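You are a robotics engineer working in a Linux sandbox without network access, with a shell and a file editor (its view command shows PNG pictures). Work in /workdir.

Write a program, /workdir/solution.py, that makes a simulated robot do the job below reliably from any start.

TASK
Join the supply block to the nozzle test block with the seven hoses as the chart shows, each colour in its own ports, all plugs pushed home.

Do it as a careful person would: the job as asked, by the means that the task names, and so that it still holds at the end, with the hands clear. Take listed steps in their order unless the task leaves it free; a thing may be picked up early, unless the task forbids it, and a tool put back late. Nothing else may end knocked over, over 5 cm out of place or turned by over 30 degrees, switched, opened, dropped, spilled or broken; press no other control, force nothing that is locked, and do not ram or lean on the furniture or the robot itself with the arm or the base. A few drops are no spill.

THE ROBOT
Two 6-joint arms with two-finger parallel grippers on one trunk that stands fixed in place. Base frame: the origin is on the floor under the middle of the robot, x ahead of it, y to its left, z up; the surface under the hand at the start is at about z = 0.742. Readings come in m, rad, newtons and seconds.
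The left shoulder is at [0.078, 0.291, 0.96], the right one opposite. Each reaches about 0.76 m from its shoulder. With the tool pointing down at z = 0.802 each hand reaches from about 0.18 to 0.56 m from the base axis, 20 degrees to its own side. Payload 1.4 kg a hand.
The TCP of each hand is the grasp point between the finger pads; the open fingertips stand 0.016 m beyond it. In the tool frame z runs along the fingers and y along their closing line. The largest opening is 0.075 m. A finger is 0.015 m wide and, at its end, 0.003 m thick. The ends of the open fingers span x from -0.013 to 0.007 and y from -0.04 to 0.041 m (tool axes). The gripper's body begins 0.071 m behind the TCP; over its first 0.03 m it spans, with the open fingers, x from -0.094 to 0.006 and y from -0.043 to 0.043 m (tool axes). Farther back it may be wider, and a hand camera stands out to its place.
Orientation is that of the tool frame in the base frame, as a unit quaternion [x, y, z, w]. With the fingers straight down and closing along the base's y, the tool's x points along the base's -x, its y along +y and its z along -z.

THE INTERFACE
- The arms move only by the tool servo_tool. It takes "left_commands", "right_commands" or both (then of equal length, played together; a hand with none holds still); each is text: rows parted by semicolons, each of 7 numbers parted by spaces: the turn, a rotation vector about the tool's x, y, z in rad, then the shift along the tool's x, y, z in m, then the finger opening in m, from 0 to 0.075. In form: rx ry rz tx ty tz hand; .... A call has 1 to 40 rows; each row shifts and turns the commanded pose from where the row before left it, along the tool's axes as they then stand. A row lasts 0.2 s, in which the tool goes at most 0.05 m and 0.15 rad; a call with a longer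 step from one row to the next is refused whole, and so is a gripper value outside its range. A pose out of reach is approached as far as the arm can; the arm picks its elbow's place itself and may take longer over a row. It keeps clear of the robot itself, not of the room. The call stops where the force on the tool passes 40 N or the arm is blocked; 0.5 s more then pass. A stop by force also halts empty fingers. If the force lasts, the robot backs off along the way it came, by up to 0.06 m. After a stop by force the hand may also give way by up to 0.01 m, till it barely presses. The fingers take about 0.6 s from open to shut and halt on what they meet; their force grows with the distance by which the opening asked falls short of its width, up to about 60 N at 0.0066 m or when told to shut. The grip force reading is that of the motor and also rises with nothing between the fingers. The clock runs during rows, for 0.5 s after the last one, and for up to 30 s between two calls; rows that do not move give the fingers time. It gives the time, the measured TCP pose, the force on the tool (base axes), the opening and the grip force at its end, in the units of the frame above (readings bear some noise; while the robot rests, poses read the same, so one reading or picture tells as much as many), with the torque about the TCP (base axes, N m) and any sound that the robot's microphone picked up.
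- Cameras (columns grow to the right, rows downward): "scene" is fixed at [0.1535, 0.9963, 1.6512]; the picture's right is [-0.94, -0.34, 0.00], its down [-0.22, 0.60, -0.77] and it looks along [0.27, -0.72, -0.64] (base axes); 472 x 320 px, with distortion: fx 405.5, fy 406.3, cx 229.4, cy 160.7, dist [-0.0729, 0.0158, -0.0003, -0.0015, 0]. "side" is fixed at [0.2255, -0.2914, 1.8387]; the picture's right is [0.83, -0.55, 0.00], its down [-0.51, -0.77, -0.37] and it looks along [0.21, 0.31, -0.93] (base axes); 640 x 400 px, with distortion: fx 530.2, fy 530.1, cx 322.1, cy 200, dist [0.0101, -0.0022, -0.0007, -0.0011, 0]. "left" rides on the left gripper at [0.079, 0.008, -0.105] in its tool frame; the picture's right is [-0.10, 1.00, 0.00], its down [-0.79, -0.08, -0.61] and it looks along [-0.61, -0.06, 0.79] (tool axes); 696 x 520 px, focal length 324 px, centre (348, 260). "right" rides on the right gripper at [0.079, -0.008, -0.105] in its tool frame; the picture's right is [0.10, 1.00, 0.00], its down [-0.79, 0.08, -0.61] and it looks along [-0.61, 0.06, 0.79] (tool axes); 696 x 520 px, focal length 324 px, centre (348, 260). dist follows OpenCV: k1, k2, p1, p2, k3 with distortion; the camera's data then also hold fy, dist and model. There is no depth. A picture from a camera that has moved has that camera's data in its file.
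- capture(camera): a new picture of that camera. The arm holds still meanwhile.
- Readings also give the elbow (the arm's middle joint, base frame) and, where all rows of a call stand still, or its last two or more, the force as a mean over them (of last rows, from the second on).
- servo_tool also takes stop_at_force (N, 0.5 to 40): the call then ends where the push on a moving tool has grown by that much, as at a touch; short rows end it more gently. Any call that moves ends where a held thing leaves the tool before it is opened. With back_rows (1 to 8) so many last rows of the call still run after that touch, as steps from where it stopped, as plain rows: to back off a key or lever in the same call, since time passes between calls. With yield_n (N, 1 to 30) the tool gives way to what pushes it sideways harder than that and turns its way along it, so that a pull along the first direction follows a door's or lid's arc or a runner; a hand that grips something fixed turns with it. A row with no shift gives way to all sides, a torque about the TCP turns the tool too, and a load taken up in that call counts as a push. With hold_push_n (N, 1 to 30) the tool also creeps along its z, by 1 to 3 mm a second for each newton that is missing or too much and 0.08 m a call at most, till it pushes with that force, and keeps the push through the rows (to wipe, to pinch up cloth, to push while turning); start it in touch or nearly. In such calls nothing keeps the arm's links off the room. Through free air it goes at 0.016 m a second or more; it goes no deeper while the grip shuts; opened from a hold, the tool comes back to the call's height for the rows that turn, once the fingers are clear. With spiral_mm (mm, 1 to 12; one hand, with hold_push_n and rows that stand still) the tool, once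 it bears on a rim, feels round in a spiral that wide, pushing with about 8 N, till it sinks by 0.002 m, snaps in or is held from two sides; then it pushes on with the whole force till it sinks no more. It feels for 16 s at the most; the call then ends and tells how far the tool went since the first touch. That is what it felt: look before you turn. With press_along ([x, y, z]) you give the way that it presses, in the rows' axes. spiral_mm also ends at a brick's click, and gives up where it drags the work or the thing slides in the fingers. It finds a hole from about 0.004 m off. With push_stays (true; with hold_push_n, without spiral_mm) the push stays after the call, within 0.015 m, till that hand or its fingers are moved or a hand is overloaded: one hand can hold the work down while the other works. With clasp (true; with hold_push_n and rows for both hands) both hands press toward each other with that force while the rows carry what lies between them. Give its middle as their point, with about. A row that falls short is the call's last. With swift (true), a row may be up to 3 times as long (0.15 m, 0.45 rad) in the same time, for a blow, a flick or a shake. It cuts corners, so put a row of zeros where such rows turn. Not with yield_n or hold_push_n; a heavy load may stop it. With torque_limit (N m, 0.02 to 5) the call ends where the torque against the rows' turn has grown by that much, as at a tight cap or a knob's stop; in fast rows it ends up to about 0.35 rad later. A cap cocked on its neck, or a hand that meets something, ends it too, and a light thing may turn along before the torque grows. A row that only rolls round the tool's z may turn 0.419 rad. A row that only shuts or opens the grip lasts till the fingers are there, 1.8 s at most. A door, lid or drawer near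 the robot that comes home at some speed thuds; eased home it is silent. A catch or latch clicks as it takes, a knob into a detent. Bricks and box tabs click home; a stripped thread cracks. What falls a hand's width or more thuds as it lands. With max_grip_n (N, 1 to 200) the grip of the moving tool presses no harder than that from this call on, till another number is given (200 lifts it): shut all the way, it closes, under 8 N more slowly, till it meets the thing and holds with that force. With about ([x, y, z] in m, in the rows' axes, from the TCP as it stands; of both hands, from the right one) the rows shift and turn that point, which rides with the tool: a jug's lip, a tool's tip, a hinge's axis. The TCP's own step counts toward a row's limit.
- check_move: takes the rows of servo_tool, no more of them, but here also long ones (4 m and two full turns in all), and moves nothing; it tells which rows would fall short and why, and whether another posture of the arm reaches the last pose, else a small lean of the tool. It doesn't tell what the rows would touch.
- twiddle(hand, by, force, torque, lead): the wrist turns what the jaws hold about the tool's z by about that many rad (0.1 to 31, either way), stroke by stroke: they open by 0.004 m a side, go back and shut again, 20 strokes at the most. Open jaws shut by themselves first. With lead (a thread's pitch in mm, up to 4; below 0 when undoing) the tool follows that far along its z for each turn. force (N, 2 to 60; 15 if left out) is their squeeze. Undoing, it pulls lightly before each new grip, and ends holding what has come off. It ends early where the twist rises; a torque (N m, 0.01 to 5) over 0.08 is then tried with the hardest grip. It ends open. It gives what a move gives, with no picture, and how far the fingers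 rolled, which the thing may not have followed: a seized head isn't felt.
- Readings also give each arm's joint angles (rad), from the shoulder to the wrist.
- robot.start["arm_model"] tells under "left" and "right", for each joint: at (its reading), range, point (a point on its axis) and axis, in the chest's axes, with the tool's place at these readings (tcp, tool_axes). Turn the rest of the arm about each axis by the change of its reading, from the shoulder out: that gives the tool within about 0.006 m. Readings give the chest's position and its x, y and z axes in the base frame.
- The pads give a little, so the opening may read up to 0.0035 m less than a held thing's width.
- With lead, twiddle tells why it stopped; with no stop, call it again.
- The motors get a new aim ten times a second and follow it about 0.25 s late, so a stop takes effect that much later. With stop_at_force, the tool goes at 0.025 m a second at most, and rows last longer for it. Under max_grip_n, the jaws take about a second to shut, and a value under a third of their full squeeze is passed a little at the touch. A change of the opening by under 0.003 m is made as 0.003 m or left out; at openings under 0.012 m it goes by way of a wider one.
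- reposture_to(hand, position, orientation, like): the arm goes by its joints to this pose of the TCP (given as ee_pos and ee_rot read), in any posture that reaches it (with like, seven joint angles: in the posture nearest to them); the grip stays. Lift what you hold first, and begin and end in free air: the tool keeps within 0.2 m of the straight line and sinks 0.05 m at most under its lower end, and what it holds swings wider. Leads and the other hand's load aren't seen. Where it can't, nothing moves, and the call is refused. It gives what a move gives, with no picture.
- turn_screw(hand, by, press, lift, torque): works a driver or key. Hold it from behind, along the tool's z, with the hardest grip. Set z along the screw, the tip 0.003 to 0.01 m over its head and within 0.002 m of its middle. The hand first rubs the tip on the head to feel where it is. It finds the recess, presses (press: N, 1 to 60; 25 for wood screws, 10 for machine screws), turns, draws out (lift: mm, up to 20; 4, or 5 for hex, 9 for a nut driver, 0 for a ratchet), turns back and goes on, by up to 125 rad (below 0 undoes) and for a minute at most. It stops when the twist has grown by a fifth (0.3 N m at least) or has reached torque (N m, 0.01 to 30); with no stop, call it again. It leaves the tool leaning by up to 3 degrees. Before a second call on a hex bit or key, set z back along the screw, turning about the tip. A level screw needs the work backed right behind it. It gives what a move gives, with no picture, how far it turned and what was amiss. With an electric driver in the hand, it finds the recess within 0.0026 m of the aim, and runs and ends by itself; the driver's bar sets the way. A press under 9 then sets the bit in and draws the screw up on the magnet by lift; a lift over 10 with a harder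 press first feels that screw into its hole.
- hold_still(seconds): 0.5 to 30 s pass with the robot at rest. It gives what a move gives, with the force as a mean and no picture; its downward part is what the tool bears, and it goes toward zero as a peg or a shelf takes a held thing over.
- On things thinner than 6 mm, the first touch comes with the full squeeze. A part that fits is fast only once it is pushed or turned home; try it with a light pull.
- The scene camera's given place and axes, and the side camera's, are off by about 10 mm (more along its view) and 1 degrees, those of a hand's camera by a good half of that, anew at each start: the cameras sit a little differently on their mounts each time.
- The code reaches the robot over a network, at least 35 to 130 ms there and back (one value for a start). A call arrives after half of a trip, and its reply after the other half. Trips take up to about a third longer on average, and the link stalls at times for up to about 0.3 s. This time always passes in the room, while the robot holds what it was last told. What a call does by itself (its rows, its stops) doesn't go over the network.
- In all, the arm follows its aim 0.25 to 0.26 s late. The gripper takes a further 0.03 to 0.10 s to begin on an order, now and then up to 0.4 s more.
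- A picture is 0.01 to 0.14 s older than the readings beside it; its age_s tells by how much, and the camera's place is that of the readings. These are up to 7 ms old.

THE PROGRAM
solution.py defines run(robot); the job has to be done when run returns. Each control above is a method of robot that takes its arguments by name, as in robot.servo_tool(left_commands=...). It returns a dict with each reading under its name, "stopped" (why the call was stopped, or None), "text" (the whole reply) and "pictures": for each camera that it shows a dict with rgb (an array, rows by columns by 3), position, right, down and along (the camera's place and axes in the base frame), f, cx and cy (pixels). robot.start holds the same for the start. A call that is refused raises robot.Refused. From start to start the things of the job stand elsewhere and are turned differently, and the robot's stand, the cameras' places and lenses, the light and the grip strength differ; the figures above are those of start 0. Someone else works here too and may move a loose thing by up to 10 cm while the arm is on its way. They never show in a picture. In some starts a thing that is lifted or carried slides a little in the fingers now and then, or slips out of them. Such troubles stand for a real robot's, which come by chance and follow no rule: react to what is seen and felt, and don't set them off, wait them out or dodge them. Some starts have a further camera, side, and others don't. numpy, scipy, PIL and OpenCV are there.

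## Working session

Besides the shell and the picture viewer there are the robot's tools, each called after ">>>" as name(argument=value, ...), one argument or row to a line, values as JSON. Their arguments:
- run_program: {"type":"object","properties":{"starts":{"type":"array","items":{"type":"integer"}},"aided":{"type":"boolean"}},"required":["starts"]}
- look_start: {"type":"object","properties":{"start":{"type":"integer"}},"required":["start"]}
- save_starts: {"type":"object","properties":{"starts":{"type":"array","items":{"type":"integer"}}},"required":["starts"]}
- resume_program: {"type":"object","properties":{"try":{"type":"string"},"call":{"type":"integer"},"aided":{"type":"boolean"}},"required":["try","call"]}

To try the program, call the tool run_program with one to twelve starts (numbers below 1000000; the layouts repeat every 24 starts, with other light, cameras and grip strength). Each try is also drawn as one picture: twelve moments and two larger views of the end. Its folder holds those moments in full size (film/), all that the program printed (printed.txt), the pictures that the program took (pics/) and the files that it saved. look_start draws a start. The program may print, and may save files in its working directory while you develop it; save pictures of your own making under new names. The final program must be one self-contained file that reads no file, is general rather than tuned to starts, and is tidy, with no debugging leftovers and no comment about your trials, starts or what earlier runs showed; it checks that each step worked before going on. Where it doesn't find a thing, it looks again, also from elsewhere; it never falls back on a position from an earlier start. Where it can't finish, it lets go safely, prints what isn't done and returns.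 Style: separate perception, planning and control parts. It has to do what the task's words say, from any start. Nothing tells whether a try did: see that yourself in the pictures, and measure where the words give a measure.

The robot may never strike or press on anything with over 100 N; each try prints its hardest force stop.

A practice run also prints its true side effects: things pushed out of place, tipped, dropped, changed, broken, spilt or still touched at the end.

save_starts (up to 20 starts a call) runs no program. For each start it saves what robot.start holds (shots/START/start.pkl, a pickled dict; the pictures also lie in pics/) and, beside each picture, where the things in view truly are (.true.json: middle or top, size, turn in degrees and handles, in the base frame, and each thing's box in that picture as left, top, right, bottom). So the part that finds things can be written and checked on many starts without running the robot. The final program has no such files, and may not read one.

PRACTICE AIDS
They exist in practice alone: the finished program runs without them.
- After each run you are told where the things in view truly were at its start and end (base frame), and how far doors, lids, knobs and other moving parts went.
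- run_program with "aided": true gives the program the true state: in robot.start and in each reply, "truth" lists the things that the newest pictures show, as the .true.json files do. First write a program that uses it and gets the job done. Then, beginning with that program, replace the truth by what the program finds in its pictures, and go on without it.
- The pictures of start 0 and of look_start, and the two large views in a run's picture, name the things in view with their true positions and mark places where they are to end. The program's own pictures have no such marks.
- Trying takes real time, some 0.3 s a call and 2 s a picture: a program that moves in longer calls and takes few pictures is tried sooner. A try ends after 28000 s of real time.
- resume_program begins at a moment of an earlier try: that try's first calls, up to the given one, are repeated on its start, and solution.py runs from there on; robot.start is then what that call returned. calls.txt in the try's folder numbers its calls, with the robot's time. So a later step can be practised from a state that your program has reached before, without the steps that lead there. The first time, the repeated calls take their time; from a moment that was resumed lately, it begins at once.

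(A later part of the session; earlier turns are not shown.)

```bash
cd /workdir; cat src/a_model.py src/c_plugs.py
```

```text
"""Joins the supply block to the nozzle test block with seven hoses.

The hand cameras first survey the fourteen ports, which also calibrates both arms. Then, hose by
hose, one hand picks up a plug, the other takes the dangling plug, and each in turn sets its plug
on its port, watched by both cameras, and pushes it in till it snaps.
"""
import re
from contextlib import suppress
from dataclasses import dataclass, field
from functools import cached_property
from itertools import combinations, compress, product

import cv2
import numpy as np
from scipy.optimize import least_squares
from scipy.spatial import cKDTree
from scipy.spatial.transform import Rotation

# ======================================================================================
# The job and its parts
# ======================================================================================

HANDS = ("left", "right")
SIDE = {"left": 1.0, "right": -1.0}
OTHER = {"left": "right", "right": "left"}
# Each hand serves the block on its own side. Ports are listed from the robot outward.
PORT_NAMES = {
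    "left": ["ARGON", "WARM", "COLD", "P4", "P3", "P2", "P1"],
    "right": ["OUT", "IN", "GAS", "N4", "N3", "N2", "N1"],
}
# The hose chart, with the farthest ports first.
CHART = {
    "yellow": {"left": "P2", "right": "N1"},
    "white": {"left": "P1", "right": "N2"},
    "black": {"left": "P4", "right": "N3"},
    "orange": {"left": "P3", "right": "N4"},
    "green": {"left": "ARGON", "right": "GAS"},
    "blue": {"left": "COLD", "right": "IN"},
    "red": {"left": "WARM", "right": "OUT"},
}
PORT_PITCH = 0.036
ROW_GAP = 0.124
TABLE_Z = 0.740
BLOCK_TOP = 0.774
BARREL_RADIUS = 0.007
TIP_REACH = 0.021  # from a plug's middle to the tip of its pin
SEATED_RISE = 0.013  # from a port to the middle of a plug that is home in it
UP = np.array([0.0, 0.0, 1.0])


class Setback(Exception):
    """A step did not work."""


def port_index(hand, colour):
    """The number, among all fourteen, of the port for that hose on that hand's block."""
    return 7 * HANDS.index(hand) + PORT_NAMES[hand].index(CHART[colour][hand])


# ======================================================================================
# Geometry and the robot's build
# ======================================================================================

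JOINT_LOW = np.array([-2.583, -1.535, 0.45, -1.535, 0.035, -2.059])
JOINT_HIGH = np.array([3.019, 2.059, 3.054, 1.535, 3.106, 2.059])
STIFFNESS = np.array([80.0, 80.0, 80.0, 10.0, 10.0, 10.0])  # N m / rad
STICTION = np.array([0.0035, 0.007, 0.003, 0.0055, 0.0055, 0.003])  # rad of lag by friction
WIDE_OPEN = 0.075
FINGERTIPS = np.array([[0.0065, -0.0393, 0.0155], [0.0065, 0.0393, 0.0155]])  # when wide open
FOCAL = 324.1
CENTRE = np.array([347.5, 259.5])
PICTURE_SIZE = np.array([696, 520])


def unit(v):
    return v / np.maximum(np.linalg.norm(v, axis=-1, keepdims=True), 1e-9)


def turn(axis, angle):
    """Rotation matrices about the coordinate axis of that index."""
    i, j = (axis + 1) % 3, (axis + 2) % 3
    matrix = np.zeros(np.shape(angle) + (3, 3))
    matrix[..., axis, axis] = 1.0
    matrix[..., i, i] = matrix[..., j, j] = np.cos(angle)
    matrix[..., j, i] = np.sin(angle)
    matrix[..., i, j] = -matrix[..., j, i]
    return matrix


def rotation(vector):
    return Rotation.from_rotvec(vector).as_matrix()


def swing_to(start, goal):
    """The least rotation that takes one unit vector to another."""
    return rotation(unit(np.cross(start, goal)) * np.arccos(np.clip(start @ goal, -1, 1)))


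def degrees_between(first, second):
    return np.degrees(np.arccos(np.clip((unit(first) * unit(second)).sum(axis=-1), -1, 1)))


def grid(*values):
    """All combinations of the values, as one flat array for each."""
    return [part.ravel() for part in np.meshgrid(*values, indexing="ij")]


def frame(axes, origin):
    matrix = np.zeros(np.broadcast_shapes(np.shape(axes)[:-2], np.shape(origin)[:-1]) + (4, 4))
    matrix[..., :3, :3] = axes
    matrix[..., :3, 3] = origin
    matrix[..., 3, 3] = 1.0
    return matrix


def shifted(pose, offset):
    return frame(pose[..., :3, :3], pose[..., :3, 3] + offset)


def apply(pose, points):
    """Points carried along by one pose, or by each of several."""
    origin = pose[..., None, :3, 3] if np.ndim(points) > 1 else pose[..., :3, 3]
    return np.asarray(points) @ np.swapaxes(pose[..., :3, :3], -1, -2) + origin


def attitude(heading, tilt):
    """Tool axes with the fingers pointing down, then tilted up toward the heading (degrees)."""
    return turn(2, np.radians(heading)) @ turn(1, np.pi - np.radians(tilt))


CAMERA_MOUNT = {
    "left": frame(rotation([-0.4957, -0.5463, 1.602]), [0.0797, 0.0078, -0.1042]),
    "right": frame(rotation([-0.534, -0.4835, 1.4157]), [0.0794, -0.008, -0.1046]),
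}


def gripper_solids(opening):
    """The corners of both fingers and of the gripper's body, in the tool frame."""
    finger = np.array([[7.5, 0, 16], [3, 0, 16], [-13, 0, 2], [-90, 0, -66], [7.5, 0, -68],
                       [7.5, 2.6, 16], [3, 2.6, 16], [4, 31, -68], [-90, 10, -68]]) / 1000
    finger[:, 1] += opening / 2
    body = np.array(list(product([-0.094, 0.007], [-0.045, 0.045], [-0.065, -0.11])))
    return [finger, finger * [1, -1, 1], body]


def shoulder(hand):
    return np.array([0.06, 0.3 * SIDE[hand], 0.96])


def forward(hand, q):
    """The tool's pose for joint angles q (..., 6)."""
    side = SIDE[hand]
    axes, place = turn(2, -side * q[..., 0]), shoulder(hand)
    place = place + axes @ [0.02, 0.0, 0.0]
    for joint, link in ((1, [0.0, 0.0, 0.264]), (2, [-0.06, 0.0, 0.245]), (3, [0.0, 0.0, 0.0739])):
        axes = axes @ turn(1, q[..., joint])
        place = place + axes @ link
    axes = axes @ turn(0, side * (np.pi / 2 - q[..., 4])) @ turn(2, -side * q[..., 5])
    return frame(axes, place + axes @ [0.044, 0.0, 0.1664])


def inverse(hand, pose):
    """The joint angles for tool poses (..., 4, 4); NaN where out of reach."""
    side, axes = SIDE[hand], pose[..., :3, :3]
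    wrist = pose[..., :3, 3] - axes @ [0.044, 0.0, 0.1664] - shoulder(hand)
    yaw = np.arctan2(wrist[..., 1], wrist[..., 0])
    local = turn(2, -yaw) @ axes
    pitch = np.arctan2(local[..., 0, 2], local[..., 2, 2]) % (2 * np.pi)
    swing = np.arcsin(np.clip(local[..., 1, 2], -1, 1))
    roll = np.arctan2(local[..., 1, 0], local[..., 1, 1])
    out = np.hypot(wrist[..., 0], wrist[..., 1]) - 0.02 - 0.0739 * np.sin(pitch)
    up = wrist[..., 2] - 0.0739 * np.cos(pitch)
    upper, lower = 0.264, np.hypot(0.245, 0.06)
    with np.errstate(invalid="ignore"):
        bend = np.arccos((out**2 + up**2 - upper**2 - lower**2) / (2 * upper * lower))
    lift = np.arctan2(out, up) - np.arctan2(lower * np.sin(bend), upper + lower * np.cos(bend))
    elbow = bend + np.arctan2(0.06, 0.245)
    return np.stack([-side * yaw, lift, elbow, pitch - lift - elbow,
                     np.pi / 2 + side * swing, -side * roll], axis=-1)


def joint_room(q):
    """How far the tightest joint is from its limit; negative where out of reach."""
    return np.nan_to_num(np.minimum(q - JOINT_LOW, JOINT_HIGH - q).min(axis=-1), nan=-1.0)


def levers(hand, q, point):
    """How fast a point of the tool rises with each joint angle (m / rad)."""
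    nudged = q[..., None, :] + 1e-6 * np.eye(7, 6)
    height = (forward(hand, nudged) @ np.append(point, 1.0))[..., 2]
    return (height[..., :6] - height[..., 6:]) / 1e-6


# ======================================================================================
# Perception: plugs
# ======================================================================================

@dataclass
class Plug:
    """A plug's middle, the direction of its pin, and how well it matched the pictures."""

    centre: np.ndarray
    axis: np.ndarray
    score: float = 0.0

    @property
    def tip(self):
        return self.centre + TIP_REACH * self.axis

    @property
    def corners(self):
        """The corners of a box that holds the plug with a little to spare."""
        edges = np.vstack([(TIP_REACH + 0.001) * self.axis, (BARREL_RADIUS + 0.001) * square_to(self.axis)])
        return self.centre + np.array(list(product((-1, 1), repeat=3))) @ edges

    def moved(self, pose):
        return Plug(apply(pose, self.centre), pose[:3, :3] @ self.axis, self.score)


@dataclass
class Belief:
    """Where a plug is expected, with the spreads of its middle and its axis along given axes."""

    plug: Plug
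    centre_spread: object
    axis_spread: object
    axes: np.ndarray = field(default_factory=lambda: np.eye(3))

    def doubt(self, centres, axes):
        off = np.hstack([(centres - self.plug.centre) @ self.axes / self.centre_spread,
                         (axes - self.plug.axis) @ self.axes / self.axis_spread])
        return 0.03 * (np.sqrt(1 + 0.5 * off**2) - 1).sum(axis=1)


def plug_outline():
    """Points on a plug's outline, their tangents and their weights.

    The coordinates run along the plug, across it in the picture, and across it in depth.
    """
    marks = [(20.8, 0, 0, 0, 1, 0, 1.0)]
    for side in (-1, 1):
        marks.append((-22.2, 1.3 * side, -2.7, 0, 1, 0.5 * side, 0.8))
        marks += [(along, 7 * side, 0, 1, 0, 0, 1.0) for along in np.linspace(-9.5, 8.5, 7)]
        marks += [(along, 2.55 * side, 0, 1, 0, 0, 0.8) for along in (13.5, 15.5, 17.5)]
        marks += [(along, (5.6 + 0.1 * along) * side, 0, 1, 0.1 * side, 0, 0.8) for along in (-15, -17, -19.5)]
        for (along, radius), angle in product(((11.4, 5.9), (-12.8, -5.6)), (0.45, 0.75, 1.05)):
            across, deep = radius * np.sin(side * angle), radius * np.cos(angle)
            marks.append((along, across, deep, 0, deep, -across, 1.0))
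    marks = np.array(marks)
    return marks[:, :3] / 1000, unit(marks[:, 3:6]) / 1000, marks[:, 6] / marks[:, 6].sum()


OUTLINE, OUTLINE_TANGENTS, OUTLINE_WEIGHTS = plug_outline()
ON_BARREL = np.array(list(product((-7, -2.5, 2.5, 7.5), (-4.6, 0, 4.6), [0]))) / 1000
BY_BARREL = np.array(list(product((-7, 0, 7, 17), (-10, 10), [0]))) / 1000
ON_FERRULE = np.array(list(product((-15, -19), (-2.6, 0, 2.6), [0]))) / 1000
BY_FERRULE = np.array(list(product((-17, -20), (-5.5, 5.5), [0]))) / 1000


def plug_match(picture, colour, centres, axes, sharp):
    """How well plugs at these places match the picture: by outline, paint and brass ferrule."""
    centres, axes = picture.local(centres), axes @ picture.camera[:3, :3]
    across = unit(np.cross(axes, centres))
    deep = np.cross(across, axes)
    deep *= -np.sign((deep * centres).sum(axis=1) * (axes * centres).sum(axis=1))[:, None]
    basis = np.stack([axes, across, deep], axis=1)

    def seen(points):
        return pixels(centres[:, None] + points @ basis)

    def share(paint, points):
        uv = seen(points)
        return sample(picture.paint(paint), uv).mean(axis=1) / np.maximum(sample(picture.free, uv).mean(axis=1), 0.6)

    uv = seen(OUTLINE)
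    du, dv = np.moveaxis(seen(OUTLINE + OUTLINE_TANGENTS) - uv, -1, 0)
    edge = sample(picture.edges, uv, cv2.INTER_CUBIC) if sharp else sample(picture.soft_edges, uv)
    along = (edge[..., 0] * (du**2 - dv**2) + edge[..., 1] * 2 * du * dv) / (du**2 + dv**2 + 1e-9)
    outline = along @ OUTLINE_WEIGHTS / np.maximum(sample(picture.free, uv) @ OUTLINE_WEIGHTS, 0.7)
    return (0.6 * outline + 0.25 * share(colour, ON_BARREL) - 0.11 * share(colour, BY_BARREL)
            + 0.16 * share("brass", ON_FERRULE) - 0.08 * share("brass", BY_FERRULE))


def is_painted(picture, colour, plug):
    """Whether the plug's barrel shows that colour, and more of it than of any other."""
    across = unit(np.cross(plug.axis, plug.centre - picture.camera[:3, 3]))
    uv = picture.project(plug.centre + ON_BARREL[:, :2] @ [plug.axis, across])
    shares = {other: sample(picture.paint(other), uv).mean() for other in CHART}
    return shares[colour] >= max(0.3, *shares.values())


def square_to(axis):
    """Two unit vectors square to the axis and to each other."""
    first = unit(np.cross(axis, np.eye(3)[np.argmin(abs(axis))]))
    return np.array([first, np.cross(axis, first)])


def fit_plug(pictures, colour, guess, belief, discord=0.002):
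    """Refines a guess in one or two pictures; their lines of sight may pass that far apart."""
    rays = [unit(guess.centre - picture.camera[:3, 3]) for picture in pictures]
    apart = unit(np.cross(rays[0], rays[-1]))
    moves = np.vstack([0.0015 * square_to(rays[0]), 0.004 * rays[0]])
    leans = 0.12 * square_to(guess.axis)

    def rate(steps, sharp):
        centres, axes = guess.centre + steps[:, :3] @ moves, unit(guess.axis + steps[:, 3:5] @ leans)
        matches = [plug_match(picture, colour, centres + k * discord * steps[:, 5:] * apart, axes, sharp)
                   for k, picture in enumerate(pictures)]
        return centres, axes, np.mean(matches, axis=0) - belief.doubt(centres, axes) - 0.005 * steps[:, 5]**2

    random = np.random.default_rng(0)
    mean, scatter = np.zeros(6), np.eye(6)
    for step in range(22):
        trials = random.standard_normal((160, 6)) @ np.linalg.cholesky(scatter).T
        best = trials[np.argsort(-rate(mean + trials, step > 4)[2])[:20]]
        mean, scatter = mean + best.mean(axis=0), 0.35 * scatter + 0.65 * best.T @ best / len(best)
    return Plug(*(part[0] for part in rate(mean[None], True)))


def search_plugs(picture, colour, centres, axes, belief, count=5):
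    """The best plugs in one picture near these middles and directions, the best first."""
    centres = centres[sample(picture.paint(colour), picture.project(centres)) > 0.1]
    centres, axes = np.repeat(centres, len(axes), axis=0), np.tile(axes, (len(centres), 1))
    promise = sum(weight * sample(picture.paint(paint), picture.project(centres + along * axes))
                  for paint, along, weight in ((colour, 0.007, 1), (colour, -0.006, 1), ("brass", -0.017, 2)))
    kept = np.argsort(-promise)[:6000]
    centres, axes = centres[kept], axes[kept]
    scores = plug_match(picture, colour, centres, axes, False) - belief.doubt(centres, axes)
    tips = unit(picture.local(centres + TIP_REACH * axes))
    plugs = []
    while len(plugs) < count and scores.max(initial=0) > 0.15:
        best = scores.argmax()
        plugs.append(fit_plug([picture], colour, Plug(centres[best], axes[best]), belief))
        distance = np.linalg.norm(picture.local(centres[best]))
        scores[np.linalg.norm(tips - tips[best], axis=1) * distance < 0.012] = 0
    distinct = []
    for plug in sorted(plugs, key=lambda plug: -plug.score):
        if all(np.linalg.norm(plug.centre - other.centre) > 0.012 for other in distinct):
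            distinct.append(plug)
    return distinct


def lying_plugs(picture, colour, floor):
    """The plugs of that colour that lie flat on these points of the table and the blocks."""
    plugs = []
    for level in (TABLE_Z, BLOCK_TOP):
        centres = floor[floor[:, 2] == level] + BARREL_RADIUS * UP
        belief = Belief(Plug(centres[0], np.zeros(3)), [np.inf, np.inf, 0.003], [np.inf, np.inf, 0.06])
        plugs += search_plugs(picture, colour, centres, turn(2, np.arange(24) * np.pi / 12)[:, :, 0], belief)
    plugs = [plug for plug in plugs if plug.score > 0.5 and is_painted(picture, colour, plug)]
    rays = [unit(picture.local(plug.centre)) for plug in plugs]
    return [plug for plug, ray in zip(plugs, rays)
            if all(other.score <= plug.score or degrees_between(ray, to_other) > 2
                   for other, to_other in zip(plugs, rays))]


def plugs_near(picture, colour, belief):
    """The plugs of that colour that one picture shows about where one is expected."""
    sight = belief.plug.centre - picture.camera[:3, 3]
    reach, lean = 2.5 * np.max(belief.centre_spread), 2.0 * np.max(belief.axis_spread)

    def disc(radius, step):
        points = np.mgrid[-60:61, -60:61].reshape(2, -1).T * step
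        return points[np.linalg.norm(points, axis=1) <= radius]

    rays = sight + disc(reach, np.clip(reach / 12, 0.001, 0.0025)) @ square_to(unit(sight))
    scales = [scale for scale in 1.12**np.arange(-4, 5) if abs(scale - 1) * np.linalg.norm(sight) <= reach]
    centres = picture.camera[:3, 3] + np.vstack([scale * rays for scale in scales])
    axes = rotation(disc(lean, max(0.15, lean / 4.2)) @ square_to(belief.plug.axis)) @ belief.plug.axis
    return search_plugs(picture, colour, centres, axes, belief, count=4)


def pair_plugs(pictures, first, second, discord):
    """The plugs in space that a sighting in each picture may show, the best first."""
    eyes = np.array([picture.camera[:3, 3] for picture in pictures])
    plugs = []
    for pair in product(first, second):
        rays = np.array([plug.centre for plug in pair]) - eyes
        scales = np.linalg.lstsq(rays.T * [1, -1], eyes[1] - eyes[0], rcond=None)[0]
        ends = eyes + scales[:, None] * rays
        if np.linalg.norm(ends[0] - ends[1]) < 0.002 + 3 * discord and abs(scales - 1).max() < 0.15:
            # Each picture tells little of how the plug leans along its line of sight.
            normals = unit(np.cross(rays, [plug.axis for plug in pair]))
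            axis = np.linalg.solve(normals.T @ normals + 0.03 * np.eye(3), pair[0].axis + pair[1].axis)
            plugs.append(Plug(ends[0], unit(axis), pair[0].score + pair[1].score))
    return sorted(plugs, key=lambda plug: -plug.score)


def locate_plug(pictures, colour, belief, discord):
    """The plug that fits both pictures best; failing that, the one that the first shows clearly."""
    first, second = (plugs_near(picture, colour, belief) for picture in pictures)
    guesses = pair_plugs(pictures, first, second, discord)[:2] + first[:1] + [belief.plug]
    fits = [fit_plug(pictures, colour, guess, belief, discord) for guess in guesses]
    fits += [Plug(plug.centre, plug.axis, 0.7 * plug.score) for plug in first[:1]]
    return max(fits, key=lambda plug: plug.score)


def fallen_plugs(pictures, colour):
    """The plugs of that colour that both pictures show, however they lie, lean or hang."""
    headings, slopes = grid(np.arange(0, 360, 18), np.arange(15, 140, 25))
    axes = np.vstack([attitude(headings, slopes)[:, :, 2], -UP])
    belief = Belief(Plug(UP, UP), np.inf, np.inf)
    sightings = []
    for picture in pictures:
        uv = 2.0 * np.argwhere(cv2.erode(picture.paint(colour), np.ones((5, 5)))[::2, ::2] > 0.3)[:, ::-1]
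        uv = uv[sample(cv2.dilate(picture.paint("brass"), np.ones((51, 51))), uv) > 0.3]
        uv = uv[::1 + len(uv) // 3000]
        centres = np.vstack([picture.on_level(uv, TABLE_Z + rise) for rise in (0.01, 0.04, 0.08, 0.12)])
        sightings.append(search_plugs(picture, colour, centres, axes, belief, count=8))
    plugs = [fit_plug(pictures, colour, guess, belief, 0.003) for guess in pair_plugs(pictures, *sightings, 0.003)[:4]]
    return [plug for plug in plugs if plug.score > 0.42 and is_painted(pictures[0], colour, plug)]


def seated_plug(port):
    return Plug(port + SEATED_RISE * UP, -UP)


def find_seated(picture, colour, port, spread):
    """The plug that stands in a port, with the picture displaced by about that much."""
    plug = seated_plug(port)
    sight = unit(plug.centre - picture.camera[:3, 3])
    belief = Belief(plug, [spread, spread, 0.0005], 0.005, np.vstack([square_to(sight), sight]).T)
    return fit_plug([picture], colour, plug, belief)


def plugs_amiss(pictures, ports):
    """Of the colours of these ports in one row, those whose plug is missing or stands higher than the rest."""
    plugs = [[find_seated(picture, colour, port, 0.003) for colour, port in ports.items()] for picture in pictures]
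    heights = np.array([[plug.centre[2] for plug in row] for row in plugs])
    rises = (heights - np.median(heights, axis=1, keepdims=True)).mean(axis=0)
    scores = np.max([[plug.score for plug in row] for row in plugs], axis=0)
    needed = np.full(len(ports), 0.25)
    for picture in pictures:
        needed[sight_ports(picture, np.array(list(ports.values())), 8)[0]] = 0.45
    amiss = (rises > 0.0015) | (scores < needed)
    note("seated", (rises * 1000).round(1), scores.round(2), amiss * 1)  # dev
    return list(compress(ports, amiss))


def anchor(picture, ports, seated, near):
    """Corrects the camera's pose by the open ports and the seated plugs, above all near a point."""
    rings = np.delete(ports, list(seated), axis=0)
    index, uv = sight_ports(picture, rings, 9)
    marks = [(rings[k], pixel, 0.3) for k, pixel in zip(index, uv) if picture.shows(rings[k])]
    for k, colour in seated.items():
        plug = seated_plug(ports[k])
        if np.linalg.norm(ports[k] - near) < 2.5 * PORT_PITCH and picture.shows(plug.centre):
            found = find_seated(picture, colour, ports[k], 0.003)
            if found.score > 0.4:
                marks.append((plug.centre, picture.project(found.centre), 0.6))
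    if marks:
        points, uv, noise = (np.array(column) for column in zip(*marks))
        noise = noise * (1 + np.linalg.norm(points - near, axis=1) / 0.08)
        local = picture.local(points)

        def change(x):
            return frame(rotation(0.006 * x[:3]), 0.0015 * x[3:])

        def residuals(x):
            return np.append((pixels(apply(change(x), local)) - uv) / noise[:, None], x)

        best = least_squares(residuals, np.zeros(6), loss="soft_l1").x
        picture.camera = picture.camera @ np.linalg.inv(change(best))
    picture.marks = len(marks)  # dev
```

```bash
cd /workdir; cat src/d_plan.py src/e_control.py
```

```text
# ======================================================================================
# Planning
# ======================================================================================

GRIP_POINT = np.array([0.0022, 0.0, 0.0105])  # where a plug's middle is to be in the tool frame
# Degrees from the fingers to the pin for plugging in. With less the gripper's body is in the
# hose's way, with more its camera meets the table.
GRIP_ANGLE = 54.0
GOOD_GRIP = Plug(GRIP_POINT, turn(1, np.radians(GRIP_ANGLE)) @ UP)
HOVER = 0.013  # of a pin over its port
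# Boxes in the base frame: the table, and the robot's own plate, mast and shoulders.
TABLE = [([0.1, -1, 0], [1.2, 1, TABLE_Z])]
BODY = [([-0.1, -0.46, 0.79], [0.162, 0.46, 0.862]), ([-0.1, -0.04, 0], [0.01, 0.04, 2]),
        ([-0.1, 0.24, 0.8], [0.12, 0.36, 1.0]), ([-0.1, -0.36, 0.8], [0.12, -0.24, 1.0])]


def grip_angle(grip):
    return np.degrees(np.arctan2(grip.axis[0], grip.axis[2]))


def facing(pose):
    """The level direction in which the fingers point."""
    return unit(pose[..., :3, 2] * [1, 1, 0])


def run_up(pose):
    """Where a held plug comes from on its way to hover over a port: from outside the hoses' arches."""
    return shifted(pose, 0.04 * UP - 0.025 * facing(pose))


def grasp_poses(plug, angles, directions):
    """Tool poses that hold the plug at these grip angles, the fingers coming in these directions."""
    angles = np.radians(angles)[..., None]
    ahead = unit(directions - (directions @ plug.axis)[..., None] * plug.axis) * np.sign(angles)
    x = np.sin(angles) * plug.axis - np.cos(angles) * ahead
    z = np.cos(angles) * plug.axis + np.sin(angles) * ahead
    axes = np.stack([x, np.cross(z, x), z], axis=-1)
    return frame(axes, plug.centre - axes @ GRIP_POINT)


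def upright_pose(grip, heading, tip):
    """The tool pose at that heading in which the held plug points straight down, its tip there."""
    axes = attitude(0.0, grip_angle(grip))
    axes = turn(2, np.radians(heading)) @ swing_to(axes @ grip.axis, -UP) @ axes
    return frame(axes, tip - axes @ grip.tip)


def dangle(poses, grip):
    """Where the free plug hangs when the other is held in the air."""
    leaving = -poses[..., :3, :3] @ grip.axis
    slope, slopes = np.degrees(np.arcsin(leaving[..., 2:])), [-90, -45, 0, 45, 90]
    out = np.interp(slope, slopes, [0.0, 0.07, 0.12, 0.14, 0.138])
    down = np.interp(slope, slopes, [0.3, 0.275, 0.23, 0.183, 0.141])
    return apply(poses, grip.centre) + out * unit(leaving * [1, 1, 0]) - down * UP


def hand_spheres(opening):
    """Spheres that cover the fingers, the gripper's body, the wrist and the camera."""
    shares = np.array([(i, j, 8 - i - j) for i in range(9) for j in range(9 - i)]) / 8
    edge = np.linspace([-13, 4, 2], [-50, 9.5, -24.5], 4)
    outer = np.vstack([shares @ [[5, 2.6, 16], [7.5, 31, -68], [-93, 15, -56]], edge]) / 1000
    finger = np.vstack([outer, outer * [1, 0, 1]]) + [0.0, max(opening, 2 * BARREL_RADIUS) / 2, 0.0]
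    body = np.column_stack(grid(np.linspace(-0.094, 0.007, 5), np.linspace(-0.045, 0.045, 5), [-0.071, -0.1]))
    rest = np.array([[0.086, 0, -0.114, 0.015], [0.045, 0, -0.115, 0.008],
                     [-0.044, 0, -0.125, 0.035], [-0.044, 0, -0.166, 0.042]])
    points = np.vstack([finger, finger * [1, -1, 1], body, rest[:, :3]])
    return points, np.append(np.zeros(len(points) - len(rest)), rest[:, 3])


def hands_gap(pose, opening, other_poses, other_opening):
    """The room between one hand and the other in each of its poses."""
    (points, radii), (others, other_radii) = hand_spheres(opening), hand_spheres(other_opening)
    points, others = apply(pose, points), apply(other_poses, others)
    gaps = cKDTree(points).query(others, distance_upper_bound=0.1)[0]
    for point, radius in zip(points[radii > 0], radii[radii > 0]):
        gaps = np.minimum(gaps, np.linalg.norm(others - point, axis=-1) - radius)
    return (gaps - other_radii).min(axis=-1)


def box_distance(points, boxes):
    """The distance to the nearest of some boxes; negative inside one."""
    least = np.inf
    for low, high in boxes:
        beyond = np.maximum(np.array(low) - points, points - np.array(high))
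        least = np.minimum(least, np.linalg.norm(np.maximum(beyond, 0), axis=-1)
                           + np.minimum(beyond.max(axis=-1), 0))
    return least


def shortfall(value, wanted):
    return np.maximum(wanted - value, 0)


def off_body(hand, q):
    """The room between the back of the hand and the robot's body, as the robot reckons it."""
    points, radii = hand_spheres(0.0)
    back = (radii > 0) | (abs(points[:, 1]) > 0.04) & (abs(points[:, 0] + 0.044) > 0.04)
    return (box_distance(apply(forward(hand, np.nan_to_num(q)), points[back]), BODY) - radii[back]).min(axis=-1)


def freedom(hand, q):
    """How far a posture is from one that the robot refuses, in rad of its joints."""
    return np.minimum(joint_room(q), 12 * (off_body(hand, q) - 0.008))


@dataclass
class Grasp:
    hand: str
    plug: Plug
    pose: np.ndarray
    back: np.ndarray  # the direction from which the fingers come
    opening: float
    cost: float

    @property
    def sunk(self):
        """The pose a little deeper, in which a closing fingertip keeps touch with what the plug lies on."""
        lowest = apply(self.pose, np.vstack(gripper_solids(2 * BARREL_RADIUS)))[:, 2].min()
        spare = np.clip(lowest - self.plug.centre[2] + BARREL_RADIUS + 0.0035, 0.0, 0.005)
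        return shifted(self.pose, -spare * unit(self.back + UP))


class Planner:
    """Chooses poses and ways that the arms reach and that keep clear of the things around."""

    # From the middle of the ports: the blocks, their feet, the cones behind them, the chart, the next bench.
    BENCH = [([-0.13, 0.042, 0], [0.13, 0.126, BLOCK_TOP]), ([-0.13, -0.126, 0], [0.13, -0.042, BLOCK_TOP]),
             ([-0.147, 0.053, 0], [0.147, 0.115, 0.745]), ([-0.147, -0.115, 0], [0.147, -0.053, 0.745]),
             ([0.145, 0.054, 0], [0.21, 0.114, 0.82]), ([0.145, -0.114, 0], [0.21, -0.054, 0.82]),
             ([0.22, -0.24, 0], [0.6, 0.2, 0.86]), ([0.26, -0.24, 0], [0.6, 0.24, 1.05]),
             ([0.04, 0.32, 0], [0.26, 0.5, 0.88]), ([-0.1, 0.36, 0], [0.6, 0.9, 0.82])]

    def __init__(self, calibration, seated):
        self.calibration = calibration
        self.seated = seated

    @property
    def bench(self):
        x, y, yaw = self.calibration.rows.mean(axis=0)
        return frame(turn(2, yaw), [x, y, 0.0])

    def floor(self):
        """Closely spaced points on the table and on the blocks' tops."""
        points = np.column_stack(grid(np.arange(0.1, 0.8, 0.002), np.arange(-0.5, 0.5, 0.002), [TABLE_Z]))
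        points[box_distance(apply(np.linalg.inv(self.bench), points), self.BENCH[:2]) < 0, 2] = BLOCK_TOP
        return points

    def arches(self):
        """Points on the seated plugs, and on their hoses up to the top of the arch."""
        angle, points = np.linspace(0, np.pi / 2, 15)[:, None], []
        for index, colour in self.seated.items():
            port = self.calibration.ports[index]
            middle = np.mean([self.calibration.port(hand, colour) for hand in HANDS], axis=0)
            points += [port + 0.008 * UP, port + 0.02 * UP,
                       middle + (port - middle) * np.cos(angle) + (0.034 + 0.098 * np.sin(angle)) * UP]
        return np.vstack(points)

    def room(self, points):
        """The distance from points to the nearest thing that must not be touched."""
        bench = self.bench
        room = np.minimum(box_distance((points - bench[:3, 3]) @ bench[:3, :3], self.BENCH),
                          box_distance(points, TABLE + BODY))
        if self.seated:
            room = np.minimum(room, cKDTree(self.arches()).query(points, distance_upper_bound=0.08)[0] - BARREL_RADIUS)
        return room

    def clearance(self, poses, opening, tips=True):
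        """The room round the hand in each pose, with or without its fingertips."""
        points, radii = hand_spheres(opening)
        counted = tips | (points[:, 2] < -0.01) | (points[:, 0] < -0.022)
        return (self.room(apply(poses, points[counted])) - radii[counted]).min(axis=-1)

    def reach(self, hand, poses):
        return freedom(hand, self.calibration.joints(hand, poses))

    def overlook(self, hand, target, heading, tilt, distance):
        """A pose that views the target, from farther off where the hand would else be near a thing."""
        poses = np.array([view_pose(hand, target, heading, tilt, distance + more, self.calibration.joints)
                          for more in (0.0, 0.03, 0.06, 0.1)])
        return poses[shortfall(self.clearance(poses, WIDE_OPEN), 0.025).argmin()]

    def grasp_lying(self, hand, plug, tried):
        """The best way to take up a loose plug: unlike those tried, and if it can be, fit for plugging in."""
        flat = abs(plug.axis[2]) < 0.5
        if abs(plug.axis[2]) < 0.14:
            plug = Plug(plug.centre, unit(plug.axis * [1, 1, 0]))
        angles, rolls, skews = grid([GRIP_ANGLE + 3, 68, 80, 92, 105, -75, -90, -105] + [25, 40, -25, -45] * (not flat),
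                                    np.radians(np.arange(-24, 25, 6) if flat else np.arange(-180, 180, 20)),
                                    np.radians(np.arange(-16, 17, 8) if flat else [0]))
        ahead = rotation(rolls[:, None] * plug.axis) @ unit(plug.axis * plug.axis[2] - UP + [1e-4, 0, 0])
        # The closing fingers turn a plug that lies a little askew between them.
        poses = frame(turn(2, skews), plug.centre - turn(2, skews) @ plug.centre) @ grasp_poses(plug, angles, ahead)
        back = -ahead if flat else -poses[:, :3, 2]
        reach = np.minimum(self.reach(hand, poses), self.reach(hand, shifted(poses, 0.06 * back)))
        cost = (1.0 * (angles != GRIP_ANGLE + 3) + 1.0 * (angles < 0) + 0.004 * abs(abs(angles) - 75)
                + 4 * skews**2 + 6 * shortfall(reach, 0.15) + 100 * (reach < 0.03) + (not flat)
                + 100 * shortfall(self.clearance(shifted(poses, 0.05 * back), 0.044), 0.006)
                + 250 * shortfall(off_body(hand, self.calibration.joints(hand, poses)), 0.026))
        for old in tried:
            if np.linalg.norm(old.plug.centre - plug.centre) < 0.03:
                cost += 0.7 + 0.8 * (degrees_between(poses[:, :3, 2], old.pose[:3, 2]) < 10)
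        grasps = []
        # A narrow opening slips in between the plug and a hose that lies against it.
        for opening in (0.019,) if len(tried) % 2 else (0.028, 0.022):
            # Once below a block's top, a fingertip may slide down its side.
            total = (cost + 50 * (0.028 - opening) * (1 + 5 * abs(skews)) + 270 * opening * poses[:, 2, 1]**2
                     + 400 * shortfall(self.clearance(poses, opening, tips=False), 0.003)
                     + 400 * shortfall(self.clearance(shifted(poses, 0.025 * back), opening), 0.006)
                     + 60 * shortfall(self.clearance(shifted(poses, 0.006 * UP), opening), 0.003))
            best = total.argmin()
            grasps.append(Grasp(hand, plug, poses[best], back[best], opening, total[best]))
        return min(grasps, key=lambda grasp: grasp.cost)

    def grasp_hanging(self, hand, plug, holder_pose, angle):
        """The pose in which to hold a plug that hangs from the other hand, at about that grip angle."""
        inward = turn(2, np.radians(-106 * SIDE[hand]))[:, 0]
        rolls, changes = grid(np.radians(np.arange(-120, 121, 5)), [0, 15, -15, 30, -30])
        angles = np.sign(angle) * np.maximum(abs(angle) + changes, min(abs(angle), GRIP_ANGLE))
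        directions = rotation(rolls[:, None] * plug.axis) @ unit(inward - (inward @ plug.axis) * plug.axis)
        poses = grasp_poses(plug, angles, directions)
        trouble = (10 * shortfall(self.reach(hand, poses), 0.2)
                   + 100 * shortfall(self.clearance(poses, WIDE_OPEN), 0.015)
                   + 100 * shortfall(hands_gap(holder_pose, 0.0, poses, WIDE_OPEN), 0.02))
        best = np.argmin(trouble + 0.008 * degrees_between(directions, inward) + 0.028 * abs(changes) + 0.018 * changes)
        if trouble[best] > 1.7:
            raise Setback("the hanging plug can't be reached")
        return poses[best]

    def presentation(self, hand, grip):
        """The pose from which the free plug hangs over the blocks, within the other hand's reach."""
        meeting = np.array([0.35, -0.045 * SIDE[hand], 0.96])
        headings, tilts = grid(np.arange(-82.0, -57.0, 4.0), np.arange(20.0, 85.0, 2.0))
        poses = frame(attitude(SIDE[hand] * headings, tilts), np.zeros(3))
        poses = shifted(poses, meeting - dangle(poses, grip))
        # A hose that leaves the fingers too steeply may fall over backward.
        cost = (0.03 * shortfall(grip_angle(grip) % 360 - tilts, 22) + 0.002 * tilts + 0.008 * headings
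                + 8 * shortfall(self.reach(hand, poses), 0.14))
        return poses[cost.argmin()]

    def resting_place(self, hand):
        """A plug as it lies when that hand has laid its hose down beside the blocks."""
        centre = apply(self.bench, [-0.13, 0.25 * SIDE[hand], TABLE_Z + BARREL_RADIUS])
        return Plug(np.maximum(centre, [0.27, -1, 0]), -self.bench[:3, 0])

    def hoist(self, hand, plug):
        """The pose that raises a lying hose over its own length."""
        place = (plug.centre - 0.08 * plug.axis) * [1, 1, 0] + 1.1 * UP
        out = place - shoulder(hand)
        heading, distance = np.arctan2(out[1], out[0]), np.hypot(out[0], out[1])
        tilts, distances = grid(np.arange(10.0, 61.0, 5.0), np.arange(0.25, 0.55, 0.02))
        places = shoulder(hand) + np.outer(distances, turn(2, heading)[:, 0]) + out[2] * UP
        poses = frame(attitude(np.degrees(heading), tilts), places)
        cost = 0.002 * tilts + abs(distances - distance) + 3 * shortfall(self.reach(hand, poses), 0.2)
        return poses[cost.argmin()]

    def plugging_heading(self, hand, grip, port):
        """The heading at which to plug in: from outside the block, with little load on the wrist.

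        The robot has to accept the pose that is commanded for pressing, far though that is from the true one.
        """
        headings = SIDE[hand] * np.arange(-125.0, -54.0, 2.5)
        poses = upright_pose(grip, headings, port)
        q = np.nan_to_num(self.calibration.joints(hand, poses))
        lever = levers(hand, q, grip.tip)
        pressed = q - 35 * lever / STIFFNESS
        reach = joint_room(np.array([q, pressed, self.calibration.joints(hand, run_up(poses))])).min(axis=0)
        cost = (0.01 * abs(SIDE[hand] * headings + 87) + 10 * shortfall(reach, 0.15) + 100 * (reach < 0)
                + 40 * shortfall(0.115, abs(lever[:, 3:]).max(axis=1))
                + 100 * shortfall(self.clearance(poses, 0.0), 0.008)
                + 100 * shortfall(off_body(hand, pressed), 0.005))
        return headings[cost.argmin()]

    def watch_pose(self, hand, port, worker_pose, holding, picture):
        """The pose from which a hand watches the other at a port, across that one's line of sight."""
        side, opening = SIDE[hand], 0.0 if holding else 0.03
        x, y, z, headings, tilts = grid(np.arange(-0.12, 0.11, 0.02), side * np.arange(0.09, 0.18, 0.02),
                                        np.arange(0.04, 0.19, 0.02), side * np.arange(-110, 1, 10),
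                                        np.arange(10, 53, 7))
        poses = frame(attitude(headings, tilts), port + np.column_stack([x, y, z]))
        cameras = poses @ self.calibration.mount(hand)
        sight = port - cameras[:, :3, 3]
        around = port + np.column_stack(grid(np.linspace(-0.021, 0.021, 4), [-0.016, 0.016], [0.0, 0.022, 0.044]))
        hidden = 1 - sample(picture.free, pixels(apply(np.linalg.inv(cameras), around))).mean(axis=1)
        crossing = degrees_between(sight * [1, 1, 0], worker_pose[:3, 2] * [1, 1, 0])
        span = np.linalg.norm(poses[:, :3, 3] - worker_pose[:3, 3], axis=1)
        cost = (4 * np.linalg.norm(sight, axis=1) + 10 * hidden + ((crossing - 138) / 25)**2
                + ((degrees_between(sight, -UP) - 65) / 30)**2
                + (degrees_between(sight, cameras[:, :3, 2]) / 75)**2
                + 10 * shortfall(self.reach(hand, poses), 0.15)
                + holding * (30 * shortfall(0.17, span) + 10 * shortfall(span, 0.12) + 0.01 * shortfall(tilts, 40)))
        best = np.argsort(cost)[:500]
        poses, sight = poses[best], unit(sight[best])
        line = port + 0.01 * UP - sight[:, None] * np.arange(0.02, 0.2, 0.008)[:, None]
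        cost = (cost[best] + 100 * shortfall(self.room(line).min(axis=1), 0.011)
                + 150 * shortfall(self.clearance(poses, opening), 0.018)
                + 150 * shortfall(hands_gap(worker_pose, 0.03, poses, opening), 0.025))
        note("watch cost %.2f" % cost.min(), x[best][cost.argmin()].round(2), y[best][cost.argmin()].round(2), z[best][cost.argmin()].round(2), headings[best][cost.argmin()], tilts[best][cost.argmin()])  # dev
        return poses[cost.argmin()]

    def room_along(self, hand, path, opening):
        """The room round a hand along a joint path; shut fingers are taken to hold a plug."""
        poses = self.calibration.tool(hand, path)
        room = np.minimum(self.clearance(poses, opening), off_body(hand, path) - 0.005)
        if not opening:
            plug = apply(poses, [GOOD_GRIP.centre, GOOD_GRIP.tip])
            room = np.minimum(room, (self.room(plug) - [0.01, 0.005]).min(axis=1))
        return room

    def way(self, hand, start, goal, opening):
        """Joint angles from start to goal: straight if there is room, else in a bow."""
        share = np.linspace(0, 1, 25)[:, None]
        first, last = forward(hand, start), forward(hand, goal)
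        twist = Rotation.from_matrix(last[:3, :3] @ first[:3, :3].T).as_rotvec()
        straight = frame(rotation(share * twist) @ first[:3, :3], (1 - share) * first[:3, 3] + share * last[:3, 3])
        by_joints = forward(hand, (1 - share) * start + share * goal)
        bows = unit(np.array([UP, [-0.4, SIDE[hand], 0.7], [1.0, 0.0, 1.0]]))
        hops = [0 * UP] + [size * ((1 - share) * leaving + share * arriving)
                           for size, leaving, arriving in product((0.02, 0.05, 0.1, 0.16), bows, bows)]
        ways = []
        for hop, poses in product(hops, (straight, by_joints)):
            path = inverse(hand, shifted(poses, hop * np.sqrt(4 * share * (1 - share))))
            if joint_room(path).min() > -0.02 and abs(np.diff(path, axis=0)).max() < 0.3:
                room = self.room_along(hand, path, opening)
                lack = shortfall(room, np.interp(share[:, 0], [0, 0.25, 0.75, 1],
                                                 np.minimum([room[0], 1, 1, room[-1]], 0.015)) - 0.003)
                lack += 0.06 * shortfall(joint_room(path), min(0.08, *joint_room(path[[0, -1]])))
                ways.append((lack.max() + 0.04 * hop.max(), len(ways), path))
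                if not lack.any():
                    break
        if ways and min(ways)[0] > 0.009: note("tight way", hand, "%.3f %d" % min(ways)[:2], first[:3, 3].round(2), last[:3, 3].round(2), start.round(1), goal.round(1))  # dev
        if not ways or min(ways)[0] > 0.015:
            raise Setback("there is no free way")
        return min(ways)[2]

    def ways(self, starts, goals, openings):
        """Ways for both hands; one goes ahead of the other where they would else meet."""
        paths = {hand: self.way(hand, starts[hand], goal, openings[hand]) for hand, goal in goals.items()}
        if len(paths) == 1:
            return paths
        options = []
        for delays in ((0, 0), (0, 10), (10, 0), (0, 24), (24, 0)):
            timed = {hand: np.pad(paths[hand], ((delay, max(delays) - delay), (0, 0)), "edge")
                     for hand, delay in zip(HANDS, delays)}
            left, right = (self.calibration.tool(hand, timed[hand]) for hand in HANDS)
            gap = min(hands_gap(one, openings["left"], other, openings["right"])
                      for one, other in zip(left[1:-1:2], right[1:-1:2]))
            options.append((-gap, len(options), timed))
            if gap > 0.015:
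                break
        if len(options) > 1: note("gaps", np.array([-o[0] for o in options]))  # dev
        return min(options)[2]


def view_pose(hand, target, heading, tilt, distance, joints=inverse):
    """A tool pose whose camera has the target in the free part of its picture, as far as in reach."""
    shifts = np.arange(-0.14, 0.15, 0.02)
    x, y, lifts, swerves = grid(shifts, shifts, np.radians([0, 6, 12, 18]), [0, 20])
    headings, slope = SIDE[hand] * (heading + swerves), np.radians(74 - tilt)
    axes = attitude(headings, tilt)
    cameras = target - distance * turn(2, np.radians(headings)) @ [np.cos(slope), 0, -np.sin(slope)]
    poses = frame(axes @ turn(1, -lifts), cameras - axes @ CAMERA_MOUNT[hand][:3, 3] + np.column_stack([x, y, 0 * x]))
    cost = np.hypot(x, y) + 0.4 * lifts + 0.006 * swerves + 3 * shortfall(freedom(hand, joints(hand, poses)), 0.25)
    return poses[cost.argmin()]


# ======================================================================================
# The job, step by step
# ======================================================================================

# ======================================================================================
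# Control
# ======================================================================================

class Arms:
    """Both arms, commanded in joint angles."""

    ROW_SHIFT, ROW_TURN, CALL_ROWS = 0.048, 0.145, 40
    SHAKE = np.array([2.4, -2.0, 1.6, -1.3, 1.0, 0.0])

    def __init__(self, robot):
        self.robot = robot
        self.reply = robot.start
        self.aim = {hand: self.joints(hand) for hand in HANDS}
        self.opening = {hand: WIDE_OPEN for hand in HANDS}
        self.snaps = 0  # how many were heard

    def _listen(self, reply):
        self.snaps += "snap" in str(reply.get("heard"))
        return reply

    @property
    def time(self):
        return self.reply["t"]

    def joints(self, hand):
        """The joint readings, averaged with those that the tool's pose reading implies."""
        read = np.delete(self.reply[hand + "_joint angles"], 2)
        axes = Rotation.from_quat(self.reply[hand + "_ee_rot"]).as_matrix()
        implied = inverse(hand, frame(axes, self.reply[hand + "_ee_pos"]))
        return 0.7 * implied + 0.3 * read if abs(implied - read).max() < 0.02 else read

    def width(self, hand):
        return self.reply[hand + "_grip_width"]

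    @staticmethod
    def _steps(hand, path):
        poses = forward(hand, path)
        steps = np.linalg.inv(poses[:-1]) @ poses[1:]
        return np.hstack([Rotation.from_matrix(steps[:, :3, :3]).as_rotvec(), steps[:, :3, 3]])

    def _rows(self, hand, path):
        return ";".join(" ".join(f"{value:.6f}" for value in (*step, self.opening[hand]))
                        for step in self._steps(hand, path))

    def rows_needed(self, hand, path):
        """For each step of a joint path, the share of a longest row that it takes."""
        steps = self._steps(hand, path)
        return np.maximum(np.linalg.norm(steps[:, :3], axis=1) / self.ROW_TURN,
                          np.linalg.norm(steps[:, 3:], axis=1) / self.ROW_SHIFT)

    def play(self, paths):
        """Runs equally long joint paths, a row for each point. Tells whether they ran to the end."""
        paths = {hand: np.vstack([self.aim[hand], path]) for hand, path in paths.items()}
        if not all(np.isfinite(path).all() for path in paths.values()):
            raise Setback("a pose is out of reach")
        while True:
            need = np.max([self.rows_needed(hand, path) for hand, path in paths.items()], axis=0)
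            long = np.flatnonzero(need > 1.0)
            if not long.size:
                break
            paths = {hand: np.insert(path, long + 1, (path[long] + path[long + 1]) / 2, axis=0)
                     for hand, path in paths.items()}
        for first in range(0, len(need), self.CALL_ROWS):
            parts = {hand: path[first:first + self.CALL_ROWS + 1] for hand, path in paths.items()}
            commands = {hand + "_commands": self._rows(hand, part) for hand, part in parts.items()}
            try:
                self.reply = self._listen(self.robot.servo_tool(**commands))
            except self.robot.Refused as refusal:
                raise Setback(f"a move was refused ({refusal})") from refusal
            # A stop leaves the arms commanded to where they are; a row out of reach, somewhere in that row.
            short = re.search(r"row (\d+)", str([text for key, text in self.reply.items() if "out of reach" in key]))
            for hand, part in parts.items():
                ends = np.linspace(*part[int(short[1]) - 1:][:2], 21) if short else part[-1:]
                end = ends[np.linalg.norm(ends - self.joints(hand), axis=1).argmin()]
                self.aim[hand] = self.joints(hand) if self.reply["stopped"] else end
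            if self.reply["stopped"] or (short and first + int(short[1]) < len(need)):
                return False
        return True

    def must_play(self, paths):
        if not self.play(paths):
            raise Setback(self.reply["stopped"] or "the arm fell short of its way")

    def glide(self, paths, pace, settle=()):
        """Follows joint paths with a gentle start and end, at that share of the top speed.

        The hands to settle then sway about their goals ever less, which frees the joints of friction.
        """
        effort = np.max([self.rows_needed(hand, path) for hand, path in paths.items()], axis=0)
        marks = np.append(0, np.cumsum(effort + 1e-6))
        share = np.linspace(0, 1, int(np.ceil(marks[-1] / pace)) + 1)[1:]
        wanted = marks[-1] * (share - 0.08 * np.sin(2 * np.pi * share))
        rows = {hand: np.column_stack([np.interp(wanted, marks, angles) for angles in path.T])
                for hand, path in paths.items()}
        if settle:
            rows = {hand: np.vstack([path, path[-1] + (hand in settle) * np.outer(self.SHAKE, STICTION)])
                    for hand, path in rows.items()}
        self.must_play(rows)

    def trust_readings(self, hand):
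        """Takes the settled hand's readings for what it is commanded."""
        self.aim[hand] = self.joints(hand)

    def grip(self, hand, opening):
        self.opening[hand] = opening
        self.play({hand: [self.aim[hand]]})

    def wait(self, seconds):
        self.reply = self._listen(self.robot.hold_still(seconds=seconds))

    def capture(self, hand):
        reply = self._listen(self.robot.capture(camera=hand))
        return np.asarray(reply["pictures"][hand]["rgb"], dtype=np.uint8)
```

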